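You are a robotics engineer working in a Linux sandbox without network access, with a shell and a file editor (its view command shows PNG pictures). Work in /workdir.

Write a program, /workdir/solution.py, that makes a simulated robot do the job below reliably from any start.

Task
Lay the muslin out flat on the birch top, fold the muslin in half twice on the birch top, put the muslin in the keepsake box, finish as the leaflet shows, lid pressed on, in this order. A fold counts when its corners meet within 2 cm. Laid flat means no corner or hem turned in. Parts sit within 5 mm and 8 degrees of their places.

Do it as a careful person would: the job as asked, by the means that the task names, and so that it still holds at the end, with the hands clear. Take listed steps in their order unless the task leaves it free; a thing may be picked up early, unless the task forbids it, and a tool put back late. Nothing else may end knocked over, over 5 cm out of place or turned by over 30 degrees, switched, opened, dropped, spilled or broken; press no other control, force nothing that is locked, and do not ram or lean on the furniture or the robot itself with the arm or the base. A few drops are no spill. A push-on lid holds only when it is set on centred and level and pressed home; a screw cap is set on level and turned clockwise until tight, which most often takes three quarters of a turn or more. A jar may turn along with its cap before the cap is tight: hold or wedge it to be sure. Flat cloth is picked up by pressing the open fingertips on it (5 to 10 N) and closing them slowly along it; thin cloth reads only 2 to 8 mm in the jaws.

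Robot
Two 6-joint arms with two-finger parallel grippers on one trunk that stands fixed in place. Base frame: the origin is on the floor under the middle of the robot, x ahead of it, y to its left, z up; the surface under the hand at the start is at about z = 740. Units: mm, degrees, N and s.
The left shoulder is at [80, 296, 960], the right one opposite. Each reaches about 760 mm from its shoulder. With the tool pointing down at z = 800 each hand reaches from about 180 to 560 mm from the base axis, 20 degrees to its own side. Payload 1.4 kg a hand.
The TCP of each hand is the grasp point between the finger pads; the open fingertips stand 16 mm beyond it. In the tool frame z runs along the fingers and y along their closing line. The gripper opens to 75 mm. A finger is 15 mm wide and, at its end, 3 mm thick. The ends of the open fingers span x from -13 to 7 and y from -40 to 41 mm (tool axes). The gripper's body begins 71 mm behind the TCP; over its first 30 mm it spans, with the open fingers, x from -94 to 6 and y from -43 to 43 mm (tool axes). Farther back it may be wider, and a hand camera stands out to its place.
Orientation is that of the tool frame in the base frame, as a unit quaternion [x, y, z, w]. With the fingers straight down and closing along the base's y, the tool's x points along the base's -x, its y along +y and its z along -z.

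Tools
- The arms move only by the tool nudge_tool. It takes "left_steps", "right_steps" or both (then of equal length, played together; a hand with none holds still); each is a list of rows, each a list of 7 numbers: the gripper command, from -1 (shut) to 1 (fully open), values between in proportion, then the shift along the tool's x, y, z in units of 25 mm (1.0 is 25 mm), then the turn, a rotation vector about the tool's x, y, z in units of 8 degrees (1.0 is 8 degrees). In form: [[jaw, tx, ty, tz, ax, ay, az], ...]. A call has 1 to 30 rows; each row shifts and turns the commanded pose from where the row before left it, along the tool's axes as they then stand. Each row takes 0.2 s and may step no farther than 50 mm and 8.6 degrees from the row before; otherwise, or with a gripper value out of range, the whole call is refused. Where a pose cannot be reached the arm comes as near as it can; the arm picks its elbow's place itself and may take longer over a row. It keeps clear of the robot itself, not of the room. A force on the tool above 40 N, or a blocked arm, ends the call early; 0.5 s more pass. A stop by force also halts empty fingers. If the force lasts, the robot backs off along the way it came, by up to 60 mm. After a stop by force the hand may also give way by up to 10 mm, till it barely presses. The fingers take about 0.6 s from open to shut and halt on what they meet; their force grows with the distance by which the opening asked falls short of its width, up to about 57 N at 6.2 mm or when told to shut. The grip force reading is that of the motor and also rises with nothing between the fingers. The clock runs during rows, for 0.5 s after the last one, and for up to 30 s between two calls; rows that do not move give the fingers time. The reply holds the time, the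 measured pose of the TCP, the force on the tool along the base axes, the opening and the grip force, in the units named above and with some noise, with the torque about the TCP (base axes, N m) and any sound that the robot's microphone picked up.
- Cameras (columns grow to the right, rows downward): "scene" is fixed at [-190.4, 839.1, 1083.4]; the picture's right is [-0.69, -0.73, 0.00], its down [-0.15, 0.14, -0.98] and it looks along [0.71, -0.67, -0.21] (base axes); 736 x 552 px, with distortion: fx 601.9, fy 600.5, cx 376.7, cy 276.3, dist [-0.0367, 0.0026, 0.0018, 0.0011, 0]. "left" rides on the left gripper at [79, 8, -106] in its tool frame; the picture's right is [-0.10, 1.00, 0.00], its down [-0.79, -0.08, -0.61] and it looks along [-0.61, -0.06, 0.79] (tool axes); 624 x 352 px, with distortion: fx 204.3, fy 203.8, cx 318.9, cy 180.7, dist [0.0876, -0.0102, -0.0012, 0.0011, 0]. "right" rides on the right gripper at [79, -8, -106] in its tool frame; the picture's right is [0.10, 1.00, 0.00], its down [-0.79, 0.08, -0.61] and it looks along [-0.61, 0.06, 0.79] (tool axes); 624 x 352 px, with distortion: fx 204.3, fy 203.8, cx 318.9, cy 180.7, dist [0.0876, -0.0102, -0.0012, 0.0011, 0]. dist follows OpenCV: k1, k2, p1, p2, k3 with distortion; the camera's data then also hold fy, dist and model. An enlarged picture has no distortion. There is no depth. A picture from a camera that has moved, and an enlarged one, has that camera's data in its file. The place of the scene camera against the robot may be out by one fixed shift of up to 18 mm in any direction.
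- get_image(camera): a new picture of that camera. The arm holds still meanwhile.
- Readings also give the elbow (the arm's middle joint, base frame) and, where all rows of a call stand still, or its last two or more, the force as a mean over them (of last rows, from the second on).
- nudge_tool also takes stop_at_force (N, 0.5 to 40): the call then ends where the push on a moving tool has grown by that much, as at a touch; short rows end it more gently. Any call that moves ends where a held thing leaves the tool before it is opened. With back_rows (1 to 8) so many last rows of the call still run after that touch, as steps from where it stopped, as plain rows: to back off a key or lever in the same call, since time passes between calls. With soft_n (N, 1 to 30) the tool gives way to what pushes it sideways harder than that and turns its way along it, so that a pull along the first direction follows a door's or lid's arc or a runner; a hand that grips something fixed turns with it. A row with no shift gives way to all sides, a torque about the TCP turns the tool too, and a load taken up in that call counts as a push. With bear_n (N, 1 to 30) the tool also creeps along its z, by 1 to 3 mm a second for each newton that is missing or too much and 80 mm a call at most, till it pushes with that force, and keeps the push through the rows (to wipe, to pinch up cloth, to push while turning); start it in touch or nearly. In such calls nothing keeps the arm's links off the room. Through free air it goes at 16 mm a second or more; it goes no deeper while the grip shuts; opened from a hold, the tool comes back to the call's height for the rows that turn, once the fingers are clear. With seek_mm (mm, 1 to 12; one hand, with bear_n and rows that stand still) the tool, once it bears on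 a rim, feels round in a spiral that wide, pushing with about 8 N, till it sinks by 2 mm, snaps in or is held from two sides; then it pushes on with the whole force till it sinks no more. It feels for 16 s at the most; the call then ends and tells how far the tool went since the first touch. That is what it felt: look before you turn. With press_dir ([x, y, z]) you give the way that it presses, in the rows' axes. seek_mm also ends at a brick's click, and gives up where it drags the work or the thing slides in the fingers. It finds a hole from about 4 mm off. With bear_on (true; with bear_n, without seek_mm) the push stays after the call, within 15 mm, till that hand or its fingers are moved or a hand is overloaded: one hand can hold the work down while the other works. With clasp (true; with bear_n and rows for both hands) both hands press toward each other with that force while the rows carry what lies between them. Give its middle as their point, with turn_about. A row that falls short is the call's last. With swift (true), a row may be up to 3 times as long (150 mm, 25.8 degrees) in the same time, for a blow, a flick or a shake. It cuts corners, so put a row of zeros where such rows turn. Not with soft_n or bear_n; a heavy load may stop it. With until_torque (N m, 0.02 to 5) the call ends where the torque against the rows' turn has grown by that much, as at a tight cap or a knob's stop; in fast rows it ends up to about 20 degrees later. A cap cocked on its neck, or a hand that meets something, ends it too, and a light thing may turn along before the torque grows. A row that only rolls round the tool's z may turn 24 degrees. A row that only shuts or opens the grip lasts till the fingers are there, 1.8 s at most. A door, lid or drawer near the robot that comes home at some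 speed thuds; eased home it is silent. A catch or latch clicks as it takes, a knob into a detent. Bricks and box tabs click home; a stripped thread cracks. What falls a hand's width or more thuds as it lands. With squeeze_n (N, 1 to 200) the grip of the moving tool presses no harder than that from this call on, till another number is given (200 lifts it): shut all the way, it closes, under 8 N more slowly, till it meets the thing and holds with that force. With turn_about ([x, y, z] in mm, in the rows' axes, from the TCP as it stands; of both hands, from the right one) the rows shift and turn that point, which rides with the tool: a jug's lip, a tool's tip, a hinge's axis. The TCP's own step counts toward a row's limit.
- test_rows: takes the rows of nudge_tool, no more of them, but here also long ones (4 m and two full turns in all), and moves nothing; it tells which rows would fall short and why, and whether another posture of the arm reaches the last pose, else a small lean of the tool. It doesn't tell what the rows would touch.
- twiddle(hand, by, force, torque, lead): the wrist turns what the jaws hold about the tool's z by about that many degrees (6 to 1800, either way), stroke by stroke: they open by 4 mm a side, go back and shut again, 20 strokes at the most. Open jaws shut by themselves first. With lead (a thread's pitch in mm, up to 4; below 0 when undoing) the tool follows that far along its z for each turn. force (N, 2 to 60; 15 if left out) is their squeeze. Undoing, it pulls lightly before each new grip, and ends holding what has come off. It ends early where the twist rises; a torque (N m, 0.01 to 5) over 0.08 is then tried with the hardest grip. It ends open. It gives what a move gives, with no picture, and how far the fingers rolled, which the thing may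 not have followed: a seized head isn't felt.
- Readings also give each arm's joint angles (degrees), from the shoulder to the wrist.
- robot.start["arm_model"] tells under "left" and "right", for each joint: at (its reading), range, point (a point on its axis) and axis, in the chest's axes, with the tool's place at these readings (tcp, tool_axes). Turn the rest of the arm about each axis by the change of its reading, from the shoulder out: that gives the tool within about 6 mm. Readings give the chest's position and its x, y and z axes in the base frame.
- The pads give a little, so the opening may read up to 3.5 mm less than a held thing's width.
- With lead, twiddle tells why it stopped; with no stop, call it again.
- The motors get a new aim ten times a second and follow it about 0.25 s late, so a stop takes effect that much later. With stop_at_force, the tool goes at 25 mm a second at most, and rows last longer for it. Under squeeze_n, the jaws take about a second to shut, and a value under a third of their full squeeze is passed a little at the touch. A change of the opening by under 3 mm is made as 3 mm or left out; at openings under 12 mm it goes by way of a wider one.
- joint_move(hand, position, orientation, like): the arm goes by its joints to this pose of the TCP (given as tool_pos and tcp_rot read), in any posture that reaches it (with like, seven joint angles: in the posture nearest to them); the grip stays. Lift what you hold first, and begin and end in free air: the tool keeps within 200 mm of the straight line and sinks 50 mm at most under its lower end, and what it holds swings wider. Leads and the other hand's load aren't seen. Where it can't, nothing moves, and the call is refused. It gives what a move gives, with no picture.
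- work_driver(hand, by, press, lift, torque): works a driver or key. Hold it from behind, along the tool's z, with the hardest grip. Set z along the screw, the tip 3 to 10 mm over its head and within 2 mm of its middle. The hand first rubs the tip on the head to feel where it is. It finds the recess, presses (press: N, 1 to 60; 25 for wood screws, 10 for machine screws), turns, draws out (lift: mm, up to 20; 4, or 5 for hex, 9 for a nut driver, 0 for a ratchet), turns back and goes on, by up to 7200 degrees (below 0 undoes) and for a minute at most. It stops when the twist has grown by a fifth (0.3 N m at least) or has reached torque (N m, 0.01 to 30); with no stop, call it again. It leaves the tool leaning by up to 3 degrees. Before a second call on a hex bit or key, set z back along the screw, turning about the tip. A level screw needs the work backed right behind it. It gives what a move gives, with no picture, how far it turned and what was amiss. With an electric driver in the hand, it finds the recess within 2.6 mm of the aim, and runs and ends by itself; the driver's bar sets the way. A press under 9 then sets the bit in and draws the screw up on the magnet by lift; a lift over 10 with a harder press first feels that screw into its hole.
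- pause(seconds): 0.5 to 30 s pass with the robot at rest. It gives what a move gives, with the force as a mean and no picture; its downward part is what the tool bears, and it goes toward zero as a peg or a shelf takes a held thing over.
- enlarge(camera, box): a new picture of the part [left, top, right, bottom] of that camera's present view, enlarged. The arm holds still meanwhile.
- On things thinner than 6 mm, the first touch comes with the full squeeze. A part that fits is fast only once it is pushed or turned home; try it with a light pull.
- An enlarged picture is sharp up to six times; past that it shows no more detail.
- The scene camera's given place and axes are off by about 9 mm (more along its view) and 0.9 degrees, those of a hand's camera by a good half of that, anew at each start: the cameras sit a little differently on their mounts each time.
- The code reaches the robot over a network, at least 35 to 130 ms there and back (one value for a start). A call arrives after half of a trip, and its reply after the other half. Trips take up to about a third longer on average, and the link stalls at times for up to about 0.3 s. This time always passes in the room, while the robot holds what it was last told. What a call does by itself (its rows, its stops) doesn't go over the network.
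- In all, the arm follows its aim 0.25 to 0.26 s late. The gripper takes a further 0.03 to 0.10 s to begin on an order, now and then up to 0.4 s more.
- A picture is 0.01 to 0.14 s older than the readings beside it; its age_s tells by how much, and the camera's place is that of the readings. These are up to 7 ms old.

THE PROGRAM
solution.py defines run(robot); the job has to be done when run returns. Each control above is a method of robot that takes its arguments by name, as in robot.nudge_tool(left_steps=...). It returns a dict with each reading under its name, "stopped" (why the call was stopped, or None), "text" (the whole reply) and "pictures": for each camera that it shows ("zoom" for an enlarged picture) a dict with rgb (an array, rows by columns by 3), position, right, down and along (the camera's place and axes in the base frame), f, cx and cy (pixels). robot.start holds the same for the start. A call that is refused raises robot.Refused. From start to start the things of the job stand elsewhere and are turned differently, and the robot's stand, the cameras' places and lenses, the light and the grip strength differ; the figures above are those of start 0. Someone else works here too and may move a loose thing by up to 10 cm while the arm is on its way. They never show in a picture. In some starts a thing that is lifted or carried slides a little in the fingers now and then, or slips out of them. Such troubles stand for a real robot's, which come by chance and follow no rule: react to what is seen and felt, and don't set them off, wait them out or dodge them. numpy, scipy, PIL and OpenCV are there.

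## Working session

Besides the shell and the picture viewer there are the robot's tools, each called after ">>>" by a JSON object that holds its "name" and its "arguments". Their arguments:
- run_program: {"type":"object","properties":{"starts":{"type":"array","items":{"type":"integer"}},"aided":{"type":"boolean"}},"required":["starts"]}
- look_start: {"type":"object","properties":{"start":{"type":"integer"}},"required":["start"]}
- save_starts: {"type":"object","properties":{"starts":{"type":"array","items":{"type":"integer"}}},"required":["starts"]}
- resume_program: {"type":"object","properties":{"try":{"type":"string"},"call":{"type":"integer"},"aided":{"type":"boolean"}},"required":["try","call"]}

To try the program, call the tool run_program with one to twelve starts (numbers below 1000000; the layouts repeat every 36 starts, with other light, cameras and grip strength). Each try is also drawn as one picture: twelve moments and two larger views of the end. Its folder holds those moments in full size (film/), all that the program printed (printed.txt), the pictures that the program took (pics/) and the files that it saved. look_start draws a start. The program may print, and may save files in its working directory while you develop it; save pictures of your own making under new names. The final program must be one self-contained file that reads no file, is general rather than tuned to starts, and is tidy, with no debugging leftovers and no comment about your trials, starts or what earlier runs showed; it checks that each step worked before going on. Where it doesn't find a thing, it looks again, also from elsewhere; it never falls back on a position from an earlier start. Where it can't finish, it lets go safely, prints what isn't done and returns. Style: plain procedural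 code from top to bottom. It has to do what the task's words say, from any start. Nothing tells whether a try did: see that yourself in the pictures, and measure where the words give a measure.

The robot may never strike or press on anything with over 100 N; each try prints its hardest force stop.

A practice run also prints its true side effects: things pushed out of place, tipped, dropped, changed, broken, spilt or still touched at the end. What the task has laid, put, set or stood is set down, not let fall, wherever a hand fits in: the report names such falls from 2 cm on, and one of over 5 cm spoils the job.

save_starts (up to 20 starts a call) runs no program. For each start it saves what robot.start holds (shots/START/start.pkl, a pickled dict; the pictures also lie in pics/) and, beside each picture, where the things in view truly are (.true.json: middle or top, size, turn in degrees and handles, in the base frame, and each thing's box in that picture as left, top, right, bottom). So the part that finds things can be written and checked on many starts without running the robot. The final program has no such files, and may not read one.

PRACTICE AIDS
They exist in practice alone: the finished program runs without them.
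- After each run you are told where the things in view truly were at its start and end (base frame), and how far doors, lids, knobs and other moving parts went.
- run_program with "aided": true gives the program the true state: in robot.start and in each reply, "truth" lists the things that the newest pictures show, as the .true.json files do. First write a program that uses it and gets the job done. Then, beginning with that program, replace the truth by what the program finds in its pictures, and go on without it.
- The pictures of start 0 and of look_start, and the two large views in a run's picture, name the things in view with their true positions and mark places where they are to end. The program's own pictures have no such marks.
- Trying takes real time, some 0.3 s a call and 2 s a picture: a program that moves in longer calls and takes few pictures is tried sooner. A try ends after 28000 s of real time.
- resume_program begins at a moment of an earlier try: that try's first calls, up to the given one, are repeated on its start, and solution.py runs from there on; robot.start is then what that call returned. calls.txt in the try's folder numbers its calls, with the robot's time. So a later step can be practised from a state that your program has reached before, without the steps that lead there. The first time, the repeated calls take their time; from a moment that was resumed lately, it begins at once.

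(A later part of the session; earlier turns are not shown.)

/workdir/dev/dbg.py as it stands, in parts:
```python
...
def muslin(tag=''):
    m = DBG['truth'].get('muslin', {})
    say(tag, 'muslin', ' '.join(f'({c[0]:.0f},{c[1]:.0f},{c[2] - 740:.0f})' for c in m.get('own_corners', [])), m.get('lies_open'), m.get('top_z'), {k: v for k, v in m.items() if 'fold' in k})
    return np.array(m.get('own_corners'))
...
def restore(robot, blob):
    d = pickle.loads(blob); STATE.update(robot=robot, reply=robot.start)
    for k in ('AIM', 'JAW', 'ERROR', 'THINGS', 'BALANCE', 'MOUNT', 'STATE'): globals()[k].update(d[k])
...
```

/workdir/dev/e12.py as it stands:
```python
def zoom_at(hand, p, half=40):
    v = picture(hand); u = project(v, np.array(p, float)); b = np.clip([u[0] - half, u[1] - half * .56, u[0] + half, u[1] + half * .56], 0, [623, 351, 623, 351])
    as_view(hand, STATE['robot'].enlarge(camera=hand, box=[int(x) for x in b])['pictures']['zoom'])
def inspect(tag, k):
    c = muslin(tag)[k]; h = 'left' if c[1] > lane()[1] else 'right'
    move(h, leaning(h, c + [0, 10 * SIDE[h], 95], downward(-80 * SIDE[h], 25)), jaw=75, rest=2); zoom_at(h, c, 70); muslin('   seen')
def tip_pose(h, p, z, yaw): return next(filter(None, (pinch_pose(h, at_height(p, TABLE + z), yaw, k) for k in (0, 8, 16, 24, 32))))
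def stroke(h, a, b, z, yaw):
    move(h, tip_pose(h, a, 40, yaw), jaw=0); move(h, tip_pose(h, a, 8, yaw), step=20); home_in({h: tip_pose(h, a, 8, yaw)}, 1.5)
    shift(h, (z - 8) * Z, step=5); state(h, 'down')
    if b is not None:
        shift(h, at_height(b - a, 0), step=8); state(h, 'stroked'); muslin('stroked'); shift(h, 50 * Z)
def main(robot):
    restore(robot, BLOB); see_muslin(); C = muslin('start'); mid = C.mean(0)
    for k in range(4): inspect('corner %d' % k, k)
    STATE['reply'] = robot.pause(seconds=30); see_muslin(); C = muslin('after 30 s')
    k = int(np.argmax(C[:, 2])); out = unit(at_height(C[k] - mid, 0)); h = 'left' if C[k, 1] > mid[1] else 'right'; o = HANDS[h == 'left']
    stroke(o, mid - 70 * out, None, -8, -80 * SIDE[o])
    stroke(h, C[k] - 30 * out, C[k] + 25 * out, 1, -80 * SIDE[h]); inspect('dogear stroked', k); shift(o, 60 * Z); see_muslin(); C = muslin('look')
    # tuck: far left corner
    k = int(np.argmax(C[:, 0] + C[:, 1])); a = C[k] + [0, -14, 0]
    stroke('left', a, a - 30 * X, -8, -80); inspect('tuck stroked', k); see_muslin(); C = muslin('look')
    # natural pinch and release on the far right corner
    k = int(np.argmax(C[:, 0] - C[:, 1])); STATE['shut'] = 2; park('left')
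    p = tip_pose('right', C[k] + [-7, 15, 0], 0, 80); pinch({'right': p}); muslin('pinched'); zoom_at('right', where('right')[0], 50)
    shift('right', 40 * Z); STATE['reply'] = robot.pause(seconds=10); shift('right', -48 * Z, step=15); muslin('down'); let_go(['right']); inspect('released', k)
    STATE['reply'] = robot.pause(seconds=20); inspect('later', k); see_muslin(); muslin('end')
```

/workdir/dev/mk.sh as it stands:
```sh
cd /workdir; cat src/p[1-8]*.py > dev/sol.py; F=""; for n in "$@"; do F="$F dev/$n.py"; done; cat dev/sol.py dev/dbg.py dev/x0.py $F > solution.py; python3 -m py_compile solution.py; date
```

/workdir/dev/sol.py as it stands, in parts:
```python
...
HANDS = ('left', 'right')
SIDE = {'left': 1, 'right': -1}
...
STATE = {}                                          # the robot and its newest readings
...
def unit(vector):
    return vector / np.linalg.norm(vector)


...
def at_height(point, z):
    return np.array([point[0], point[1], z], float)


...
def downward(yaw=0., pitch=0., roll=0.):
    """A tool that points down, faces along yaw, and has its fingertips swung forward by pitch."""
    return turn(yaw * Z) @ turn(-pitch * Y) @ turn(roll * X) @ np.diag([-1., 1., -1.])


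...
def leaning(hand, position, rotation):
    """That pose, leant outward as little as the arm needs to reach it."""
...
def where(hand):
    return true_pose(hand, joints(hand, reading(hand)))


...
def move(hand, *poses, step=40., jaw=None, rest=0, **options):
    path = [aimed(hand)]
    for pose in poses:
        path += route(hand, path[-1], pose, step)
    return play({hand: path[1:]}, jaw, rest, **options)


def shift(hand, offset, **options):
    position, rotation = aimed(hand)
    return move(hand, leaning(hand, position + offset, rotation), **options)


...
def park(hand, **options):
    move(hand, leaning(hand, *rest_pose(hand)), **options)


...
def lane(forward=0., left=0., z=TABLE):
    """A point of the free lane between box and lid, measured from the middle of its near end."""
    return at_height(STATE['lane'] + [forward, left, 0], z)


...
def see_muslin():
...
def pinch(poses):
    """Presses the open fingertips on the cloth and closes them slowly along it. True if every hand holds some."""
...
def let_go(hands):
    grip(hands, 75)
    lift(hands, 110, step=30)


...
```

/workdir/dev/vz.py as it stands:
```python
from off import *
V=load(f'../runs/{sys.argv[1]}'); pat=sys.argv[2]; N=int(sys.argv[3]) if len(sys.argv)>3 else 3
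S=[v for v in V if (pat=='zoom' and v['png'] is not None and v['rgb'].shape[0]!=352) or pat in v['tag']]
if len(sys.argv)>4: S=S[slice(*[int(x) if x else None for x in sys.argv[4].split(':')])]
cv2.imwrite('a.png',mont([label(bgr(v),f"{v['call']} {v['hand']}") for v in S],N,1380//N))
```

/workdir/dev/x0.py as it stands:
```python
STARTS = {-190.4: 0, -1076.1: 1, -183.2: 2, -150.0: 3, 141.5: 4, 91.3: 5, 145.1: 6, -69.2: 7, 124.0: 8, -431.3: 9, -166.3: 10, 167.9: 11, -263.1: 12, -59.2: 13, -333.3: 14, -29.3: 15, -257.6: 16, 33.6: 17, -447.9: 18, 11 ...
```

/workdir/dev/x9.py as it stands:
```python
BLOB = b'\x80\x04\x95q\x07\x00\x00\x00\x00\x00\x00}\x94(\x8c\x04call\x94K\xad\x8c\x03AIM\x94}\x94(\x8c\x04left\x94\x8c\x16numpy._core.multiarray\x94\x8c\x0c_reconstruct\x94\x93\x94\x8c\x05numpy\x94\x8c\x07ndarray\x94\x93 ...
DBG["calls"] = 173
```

View /workdir/dev/a.png

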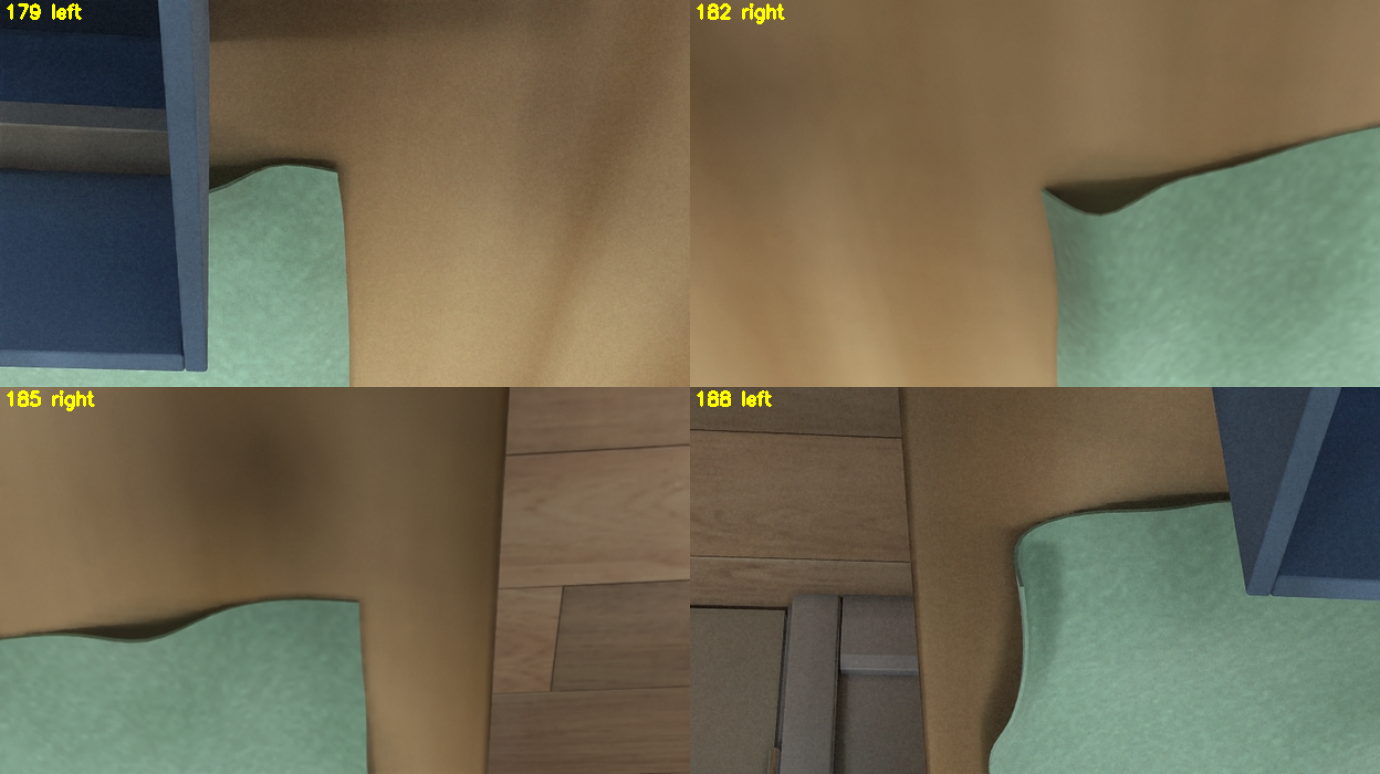

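```bash
cd /workdir; python3 - <<'E'
s=open('dev/e12.py').read()
i=s.index('def main')
s=s[:i]+'''def inspect(tag, k):
    c = muslin(tag)[k]; h = 'left' if c[1] > lane()[1] else 'right'
    move(h, leaning(h, c + [0, -25 * SIDE[h], 75], downward(-80 * SIDE[h], 5)), jaw=75, rest=2); zoom_at(h, c, 70); muslin('   seen'); shift(h, 80 * Z)
def main(robot):
    restore(robot, BLOB); C = muslin('start'); mid = C.mean(0); park('left')
    stroke('right', mid + [30, -30, 0], mid + [65, -65, 0], -8, 80); see_muslin(); C = muslin('dragged'); mid = C.mean(0)
    k = int(np.argmax(C[:, 2])); out = unit(at_height(C[k] - mid, 0)); h = 'left' if C[k, 1] > mid[1] else 'right'; o = HANDS[h == 'left']
    stroke(o, mid - 70 * out, None, -8, -80 * SIDE[o])
    stroke(h, C[k] + [25, -12, 0], C[k] + [-25, -5, 0], -2, -80 * SIDE[h]); inspect('dogear stroked', k); shift(o, 60 * Z); see_muslin(); C = muslin('look')
    # natural pinch and release on the far right corner
    k = 2; STATE['shut'] = 2; park('left'); inspect('before', k)
    p = tip_pose('right', C[k] + [7, 15, 0], 0, 80); pinch({'right': p}); muslin('pinched'); zoom_at('right', where('right')[0], 50)
    shift('right', 40 * Z); STATE['reply'] = robot.pause(seconds=10); shift('right', -48 * Z, step=15); muslin('down'); let_go(['right']); inspect('released', k)
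    C = muslin(); stroke('right', C[k] + [14, 14, 0], None, -10, 80); shift('right', 40 * Z); inspect('pressed', k)
    # make a fold on top with the far left corner, then stroke it open
    park('right'); see_muslin(); C = muslin('look'); k = 0
    p = tip_pose('left', C[k] + [-8, -8, 0], 0, -45); pinch({'left': p}); shift('left', np.array([-20, -20, 10.]), step=12); shift('left', np.array([-22, -22, -15.]), step=12); let_go(['left']); inspect('turned over', k)
    D = muslin(); a = D[k] + .25 * (C[k] - D[k]); stroke('left', a, C[k], -6, -45); inspect('stroked open', k)
    see_muslin(); muslin('end')
'''
open('dev/e12.py','w').write(s)
E
bash dev/mk.sh x1 c2 x9 e12
```

```text
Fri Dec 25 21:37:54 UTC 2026
```

>>> {"name": "resume_program", "arguments": {"try": "017_start31", "call": 173, "aided": true}}

```text
start 31: the program ran to its end; ended at 347 s after 96 calls; force stops 0; side effects: none; picture: runs/019_start31/film.png
truly, at the start (base frame, mm): muslin middle [441.0, 32.0, 762.0], its own corners [[361.0, 60.0, 741.0], [390.0, -15.0, 741.0], [501.0, -31.0, 741.0], [474.0, 121.0, 741.0]], 23% lying open; birch top top [536.0, -5.0, 740.0], turned -90.0 degrees; keepsake box inside top [375.0, 315.0, 744.0], turned -90.0 degrees; little tray middle [562.0, -208.0, 756.0], turned -82.0 degrees; tooth tin middle [590.0, -371.0, 758.0], turned -149.0 degrees; toy brick middle [471.0, -403.0, 752.0], turned 97.0 degrees; keepsake lid middle [390.0, -238.0, 769.0], turned -82.0 degrees; keepsake box middle [375.0, 315.0, 775.0], turned -90.0 degrees; lid board middle [441.0, -256.0, 743.0], turned -82.0 degrees
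truly, at the end (base frame, mm): muslin middle [383.0, 71.0, 742.0], its own corners [[480.0, 203.0, 762.0], [527.0, -43.0, 741.0], [272.0, -78.0, 747.0], [248.0, 187.0, 753.0]], 91% lying open; birch top top [536.0, -5.0, 740.0], turned -90.0 degrees; keepsake box inside top [374.0, 370.0, 744.0], turned -91.0 degrees; little tray middle [562.0, -208.0, 756.0], turned -82.0 degrees; tooth tin middle [590.0, -371.0, 758.0], turned -149.0 degrees; toy brick middle [471.0, -403.0, 752.0], turned 97.0 degrees; keepsake lid middle [312.0, -241.0, 769.0], turned -90.0 degrees; keepsake box middle [374.0, 370.0, 775.0], turned -91.0 degrees; lid board middle [441.0, -256.0, 743.0], turned -82.0 degrees; leaflet middle [741.0, -236.0, 873.0], turned -90.0 degrees; room light switch middle [300.0, -483.0, 1150.0], slid to -0.0 (shut 0.0, open 4.0)
truly, parts that move: room light switch slides from 0 (shut) to 4 (open) mm: -0 at the start, -0 to -0 on the way, -0 at the end
```

```bash
cd /workdir; grep -v "corner \|seen" runs/019_start31/out.txt | cut -c1-160 | head -50; cd dev; python3 vz.py 019_start31 zoom 3
```

```text
[173 t232] start muslin (499,244,3) (515,-25,1) (250,-50,1) (246,217,13) 0.96 754.0 {}
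[178 t240]   down right [408.4  68.2 756.7] aim [401.6  66.2 739.2] F [0.0, -1.4, 5.7] w 0.0 44.0
[179 t242]   stroked right [438.8  43.1 756.2] aim [436.5  31.2 739.1] F [-7.8, -4.6, 3.8] w 0.0 43.6
[179 t242] stroked muslin (502,229,1) (535,-40,1) (274,-68,1) (269,194,13) 0.92 759.0 {}
[183 t246] dragged muslin (505,223,1) (537,-46,1) (272,-71,1) (270,193,13) 0.94 759.0 {}
[189 t254]   down right [446.2  28.1 756. ] aim [443.6  29.7 742.8] F [-3.0, -3.3, 2.8] w 0.0 1.0
[195 t260]   down left [295.7 180.2 756.9] aim [296.5 180.4 749.8] F [-1.0, 0.6, 4.0] w 0.0 24.6
[196 t262]   stroked left [266.4 181.2 757.2] aim [246.4 187.4 749.8] F [4.7, -0.9, 5.9] w 0.0 23.6
[196 t262] stroked muslin (495,226,3) (535,-39,1) (271,-72,1) (248,194,16) 0.95 756.0 {}
[197 t263] dogear stroked muslin (494,226,2) (536,-40,1) (272,-71,1) (251,189,13) 0.93 754.0 {}
[205 t269] look muslin (494,226,2) (536,-40,1) (272,-71,1) (251,190,13) 0.93 754.0 {}
[206 t272] before muslin (494,226,2) (536,-40,1) (272,-71,1) (251,190,13) 0.93 754.0 {}
[214 t280]   down [('right', np.float64(756.1), 8.7)]
[215 t282]   shut 2 dt 1.8 [(1.9, 56.8)]
[216 t283] pinched muslin (494,218,3) (523,-52,1) (278,-77,15) (245,187,13) 0.92 756.0 {}
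[221 t296] down muslin (488,211,3) (515,-61,1) (279,-76,19) (237,174,13) 0.9 760.0 {}
[223 t299] released muslin (488,211,3) (515,-61,1) (279,-85,7) (237,175,13) 0.91 756.0 {}
[227 t301]  muslin (488,211,3) (515,-61,1) (279,-85,7) (237,175,13) 0.91 756.0 {}
[231 t307]   down right [294.2 -70.7 756.1] aim [293.2 -75.  741. ] F [-1.9, -0.8, 7.6] w 0.0 37.6
[232 t308] pressed muslin (488,211,3) (515,-61,1) (276,-86,7) (237,175,13) 0.92 754.0 {}
[240 t316] look muslin (488,211,3) (515,-61,1) (276,-86,7) (237,175,13) 0.92 754.0 {}
[245 t322]   down [('left', np.float64(755.1), 4.9)]
[246 t324]   shut 2 dt 1.8 [(1.3, 57.1)]
[251 t330] turned over muslin (476,189,26) (528,-43,1) (272,-78,7) (248,187,13) 0.89 766.0 {}
[255 t334]  muslin (475,191,27) (528,-43,1) (272,-78,7) (248,187,13) 0.89 767.0 {}
[260 t340]   down left [479.2 193.6 755.3] aim [476.  194.9 741.3] F [-5.0, 1.4, 2.2] w 0.0 23.7
[261 t341]   stroked left [486.3 203.4 755.3] aim [485.7 209.9 741.3] F [-10.0, 1.8, 3.4] w 0.0 23.9
[261 t341] stroked muslin (483,196,11) (527,-43,1) (272,-78,7) (248,187,13) 0.91 760.0 {}
[262 t342] stroked open muslin (480,204,23) (527,-43,1) (272,-78,7) (248,187,13) 0.91 765.0 {}
[269 t347] end muslin (480,203,22) (527,-43,1) (272,-78,7) (248,187,13) 0.91 765.0 {}
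[269 t347] end; real 160
```

View /workdir/dev/a.png

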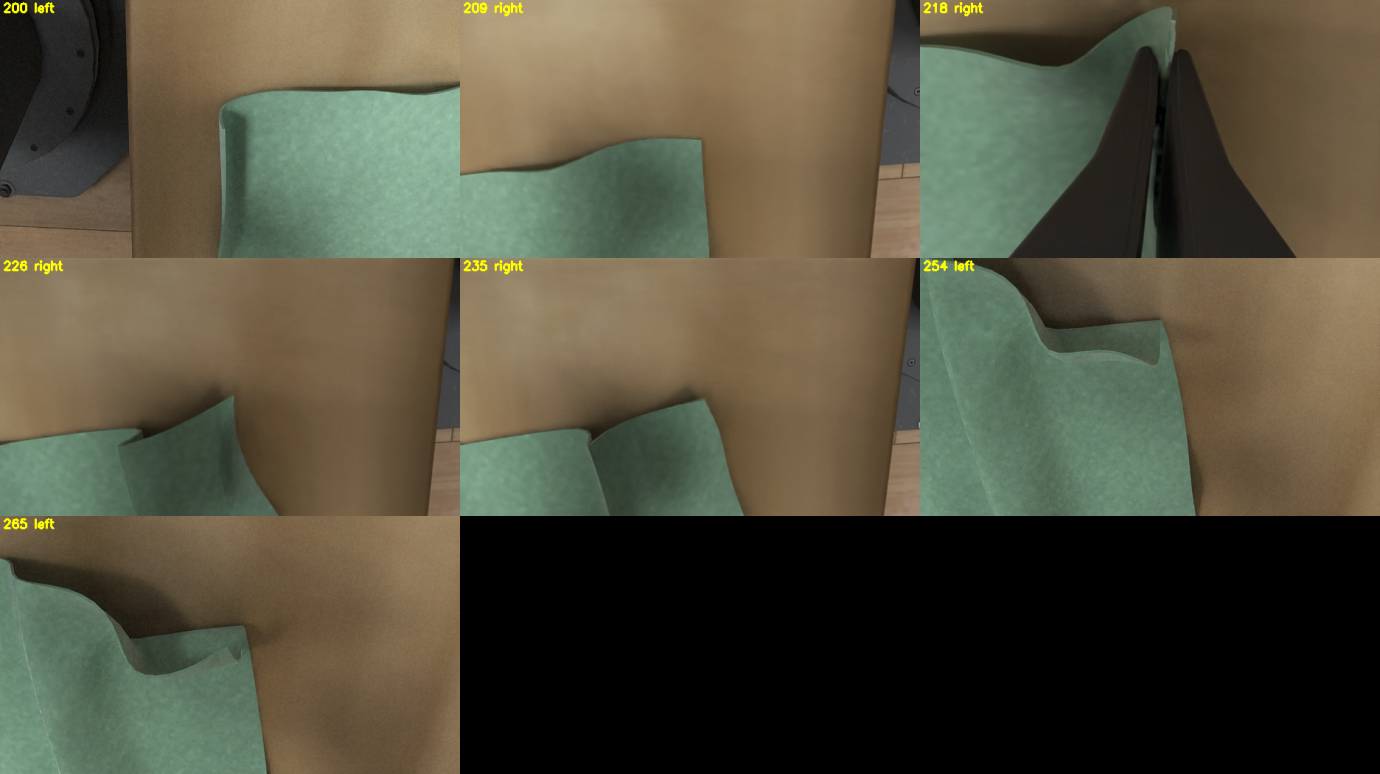

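```bash
cd /workdir && ls -la . src dev runs | head -150
```

```text
.:
total 100
drwxr-xr-x  9 agent agent  4096 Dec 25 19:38 .
drwxr-xr-x 22 root  root   4096 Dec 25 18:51 ..
drwxr-xr-x  2 agent agent  4096 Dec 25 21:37 __pycache__
drwxr-xr-x  2 agent agent  4096 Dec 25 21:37 dev
drwxr-xr-x  2 agent agent  4096 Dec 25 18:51 pics
drwxr-xr-x 89 agent agent  4096 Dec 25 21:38 runs
drwxr-xr-x 38 agent agent  4096 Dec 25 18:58 shots
-rw-r--r--  1 agent agent 53549 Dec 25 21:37 solution.py
drwxr-xr-x  2 agent agent  4096 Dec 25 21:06 src
drwxr-xr-x  3 agent agent  4096 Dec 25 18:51 start0

dev:
total 417016
drwxr-xr-x 2 agent agent     4096 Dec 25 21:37 .
drwxr-xr-x 9 agent agent     4096 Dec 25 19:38 ..
-rw-r--r-- 1 agent agent   918419 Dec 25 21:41 a.png
-rw-r--r-- 1 agent agent  2362640 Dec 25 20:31 b.png
-rw-r--r-- 1 agent agent      169 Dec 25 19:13 b.sh
-rw-r--r-- 1 agent agent     1984 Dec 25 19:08 ba.py
-rw-r--r-- 1 agent agent 40480228 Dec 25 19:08 ba0.pkl
-rw-r--r-- 1 agent agent     2769 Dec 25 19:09 ba2.py
-rw-r--r-- 1 agent agent 30614958 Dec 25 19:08 ba22.pkl
-rw-r--r-- 1 agent agent 40800514 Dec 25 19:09 ba26.pkl
-rw-r--r-- 1 agent agent 31672125 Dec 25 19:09 ba29.pkl
-rw-r--r-- 1 agent agent     9090 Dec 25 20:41 c1.py
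-rw-r--r-- 1 agent agent     4411 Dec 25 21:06 c2.py
-rw-r--r-- 1 agent agent      751 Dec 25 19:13 cals.py
-rw-r--r-- 1 agent agent     3240 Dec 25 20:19 dbg.py
-rw-r--r-- 1 agent agent     4403 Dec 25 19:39 design.py
-rw-r--r-- 1 agent agent      875 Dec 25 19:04 e1.py
-rw-r--r-- 1 agent agent     1405 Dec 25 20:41 e10.py
-rw-r--r-- 1 agent agent     1229 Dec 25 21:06 e11.py
-rw-r--r-- 1 agent agent     2818 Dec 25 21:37 e12.py
-rw-r--r-- 1 agent agent     1046 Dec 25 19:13 e2.py
-rw-r--r-- 1 agent agent     1209 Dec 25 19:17 e3.py
-rw-r--r-- 1 agent agent     3821 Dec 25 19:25 e4.py
-rw-r--r-- 1 agent agent      612 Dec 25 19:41 e5.py
-rw-r--r-- 1 agent agent     2186 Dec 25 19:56 e6.py
-rw-r--r-- 1 agent agent     1771 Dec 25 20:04 e7.py
-rw-r--r-- 1 agent agent      691 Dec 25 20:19 e8.py
-rw-r--r-- 1 agent agent     1940 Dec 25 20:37 e9.py
-rw-r--r-- 1 agent agent 72325086 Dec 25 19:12 fit0.pkl
-rw-r--r-- 1 agent agent     5140 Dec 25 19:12 fit0.py
-rw-r--r-- 1 agent agent 58022727 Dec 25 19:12 fit22.pkl
-rw-r--r-- 1 agent agent 72637972 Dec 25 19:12 fit26.pkl
-rw-r--r-- 1 agent agent 59082369 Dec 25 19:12 fit29.pkl
-rw-r--r-- 1 agent agent     1854 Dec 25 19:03 kin.py
-rw-r--r-- 1 agent agent     5228 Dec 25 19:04 lib0.py
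-rw-r--r-- 1 agent agent     3367 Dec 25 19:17 lib1.py
-rw-r--r-- 1 agent agent  3455702 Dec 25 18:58 m_left.png
-rw-r--r-- 1 agent agent  3131888 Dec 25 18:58 m_right.png
-rw-r--r-- 1 agent agent  4580983 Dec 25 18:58 m_scene.png
-rw-r--r-- 1 agent agent      188 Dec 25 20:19 mk.sh
-rw-r--r-- 1 agent agent      471 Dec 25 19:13 mkcal.py
-rw-r--r-- 1 agent agent     1009 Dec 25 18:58 mont.py
-rw-r--r-- 1 agent agent     1270 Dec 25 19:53 off.py
-rw-r--r-- 1 agent agent      333 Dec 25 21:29 res.py
-rw-r--r-- 1 agent agent    35402 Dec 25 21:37 sol.py
-rw-r--r-- 1 agent agent     1420 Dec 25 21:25 st1.py
-rw-r--r-- 1 agent agent      967 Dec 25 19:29 t1.py
-rw-r--r-- 1 agent agent      414 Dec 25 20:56 t10.py
-rw-r--r-- 1 agent agent      869 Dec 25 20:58 t11.py
-rw-r--r-- 1 agent agent     1619 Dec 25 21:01 t12.py
-rw-r--r-- 1 agent agent      884 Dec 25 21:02 t13.py
-rw-r--r-- 1 agent agent     1276 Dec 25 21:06 t14.py
-rw-r--r-- 1 agent agent      400 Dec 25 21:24 t15.py
-rw-r--r-- 1 agent agent     1284 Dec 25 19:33 t2.py
-rw-r--r-- 1 agent agent     1030 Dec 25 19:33 t3.py
-rw-r--r-- 1 agent agent     1399 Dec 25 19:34 t4.py
-rw-r--r-- 1 agent agent     1146 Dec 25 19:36 t5.py
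-rw-r--r-- 1 agent agent      704 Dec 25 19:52 t6.py
-rw-r--r-- 1 agent agent     1552 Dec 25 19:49 t7.py
-rw-r--r-- 1 agent agent      655 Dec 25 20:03 t8.py
-rw-r--r-- 1 agent agent      376 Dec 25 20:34 t9.py
-rw-r--r-- 1 agent agent      503 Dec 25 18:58 tab.py
-rw-r--r-- 1 agent agent    49728 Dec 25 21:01 tips.npy
-rw-r--r-- 1 agent agent      585 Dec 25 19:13 v.py
-rw-r--r-- 1 agent agent      948 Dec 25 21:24 vlook.py
-rw-r--r-- 1 agent agent      399 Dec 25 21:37 vz.py
-rw-r--r-- 1 agent agent      406 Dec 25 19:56 x0.py
-rw-r--r-- 1 agent agent     1965 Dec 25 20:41 x1.py
-rw-r--r-- 1 agent agent     5307 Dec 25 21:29 x9.py
-rw-r--r-- 1 agent agent  6557483 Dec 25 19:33 zooms26.pkl

runs:
total 356
drwxr-xr-x 89 agent agent 4096 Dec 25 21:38 .
drwxr-xr-x  9 agent agent 4096 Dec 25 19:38 ..
drwxr-xr-x  3 agent agent 4096 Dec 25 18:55 002_start1
drwxr-xr-x  4 agent agent 4096 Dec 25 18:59 004_start17
drwxr-xr-x  4 agent agent 4096 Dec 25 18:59 004_start19
drwxr-xr-x  4 agent agent 4096 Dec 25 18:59 004_start31
drwxr-xr-x  4 agent agent 4096 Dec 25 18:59 004_start8
drwxr-xr-x  4 agent agent 4096 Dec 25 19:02 005_start0
drwxr-xr-x  4 agent agent 4096 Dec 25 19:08 006_start0
drwxr-xr-x  4 agent agent 4096 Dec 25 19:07 006_start22
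drwxr-xr-x  4 agent agent 4096 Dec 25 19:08 006_start26
drwxr-xr-x  4 agent agent 4096 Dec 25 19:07 006_start29
drwxr-xr-x  4 agent agent 4096 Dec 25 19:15 007_start0
drwxr-xr-x  4 agent agent 4096 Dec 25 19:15 007_start29
drwxr-xr-x  4 agent agent 4096 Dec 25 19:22 008_start0
drwxr-xr-x  4 agent agent 4096 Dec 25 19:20 008_start22
drwxr-xr-x  4 agent agent 4096 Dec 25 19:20 008_start29
drwxr-xr-x  4 agent agent 4096 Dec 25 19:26 009_start0
drwxr-xr-x  4 agent agent 4096 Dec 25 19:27 009_start22
drwxr-xr-x  4 agent agent 4096 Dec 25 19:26 009_start26
drwxr-xr-x  4 agent agent 4096 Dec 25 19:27 009_start29
drwxr-xr-x  4 agent agent 4096 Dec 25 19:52 010_start0
drwxr-xr-x  4 agent agent 4096 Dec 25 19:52 010_start12
drwxr-xr-x  4 agent agent 4096 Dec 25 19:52 010_start15
drwxr-xr-x  4 agent agent 4096 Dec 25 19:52 010_start17
drwxr-xr-x  4 agent agent 4096 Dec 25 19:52 010_start22
drwxr-xr-x  4 agent agent 4096 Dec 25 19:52 010_start24
drwxr-xr-x  4 agent agent 4096 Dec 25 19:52 010_start26
drwxr-xr-x  4 agent agent 4096 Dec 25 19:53 010_start31
drwxr-xr-x  4 agent agent 4096 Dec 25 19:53 010_start33
drwxr-xr-x  4 agent agent 4096 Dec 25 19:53 010_start34
drwxr-xr-x  4 agent agent 4096 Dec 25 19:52 010_start5
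drwxr-xr-x  4 agent agent 4096 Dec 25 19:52 010_start8
drwxr-xr-x  4 agent agent 4096 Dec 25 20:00 011_start0
drwxr-xr-x  4 agent agent 4096 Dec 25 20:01 011_start1
drwxr-xr-x  4 agent agent 4096 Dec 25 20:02 011_start12
drwxr-xr-x  4 agent agent 4096 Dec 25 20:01 011_start22
drwxr-xr-x  4 agent agent 4096 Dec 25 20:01 011_start26
drwxr-xr-x  4 agent agent 4096 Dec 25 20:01 011_start29
drwxr-xr-x  4 agent agent 4096 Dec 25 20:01 011_start31
drwxr-xr-x  4 agent agent 4096 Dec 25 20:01 011_start8
drwxr-xr-x  4 agent agent 4096 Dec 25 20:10 012_start0
drwxr-xr-x  4 agent agent 4096 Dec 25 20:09 012_start1
drwxr-xr-x  4 agent agent 4096 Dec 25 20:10 012_start12
drwxr-xr-x  4 agent agent 4096 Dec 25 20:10 012_start22
drwxr-xr-x  4 agent agent 4096 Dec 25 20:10 012_start26
drwxr-xr-x  4 agent agent 4096 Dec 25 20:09 012_start29
drwxr-xr-x  4 agent agent 4096 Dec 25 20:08 012_start31
drwxr-xr-x  4 agent agent 4096 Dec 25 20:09 012_start8
drwxr-xr-x  4 agent agent 4096 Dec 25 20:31 013_start0
drwxr-xr-x  4 agent agent 4096 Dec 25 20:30 013_start1
drwxr-xr-x  4 agent agent 4096 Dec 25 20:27 013_start12
drwxr-xr-x  4 agent agent 4096 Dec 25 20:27 013_start15
drwxr-xr-x  4 agent agent 4096 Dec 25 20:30 013_start22
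drwxr-xr-x  4 agent agent 4096 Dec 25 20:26 013_start24
drwxr-xr-x  4 agent agent 4096 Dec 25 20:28 013_start26
drwxr-xr-x  4 agent agent 4096 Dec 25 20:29 013_start29
drwxr-xr-x  4 agent agent 4096 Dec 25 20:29 013_start31
drwxr-xr-x  4 agent agent 4096 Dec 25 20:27 013_start33
drwxr-xr-x  4 agent agent 4096 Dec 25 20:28 013_start5
drwxr-xr-x  4 agent agent 4096 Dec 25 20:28 013_start8
```

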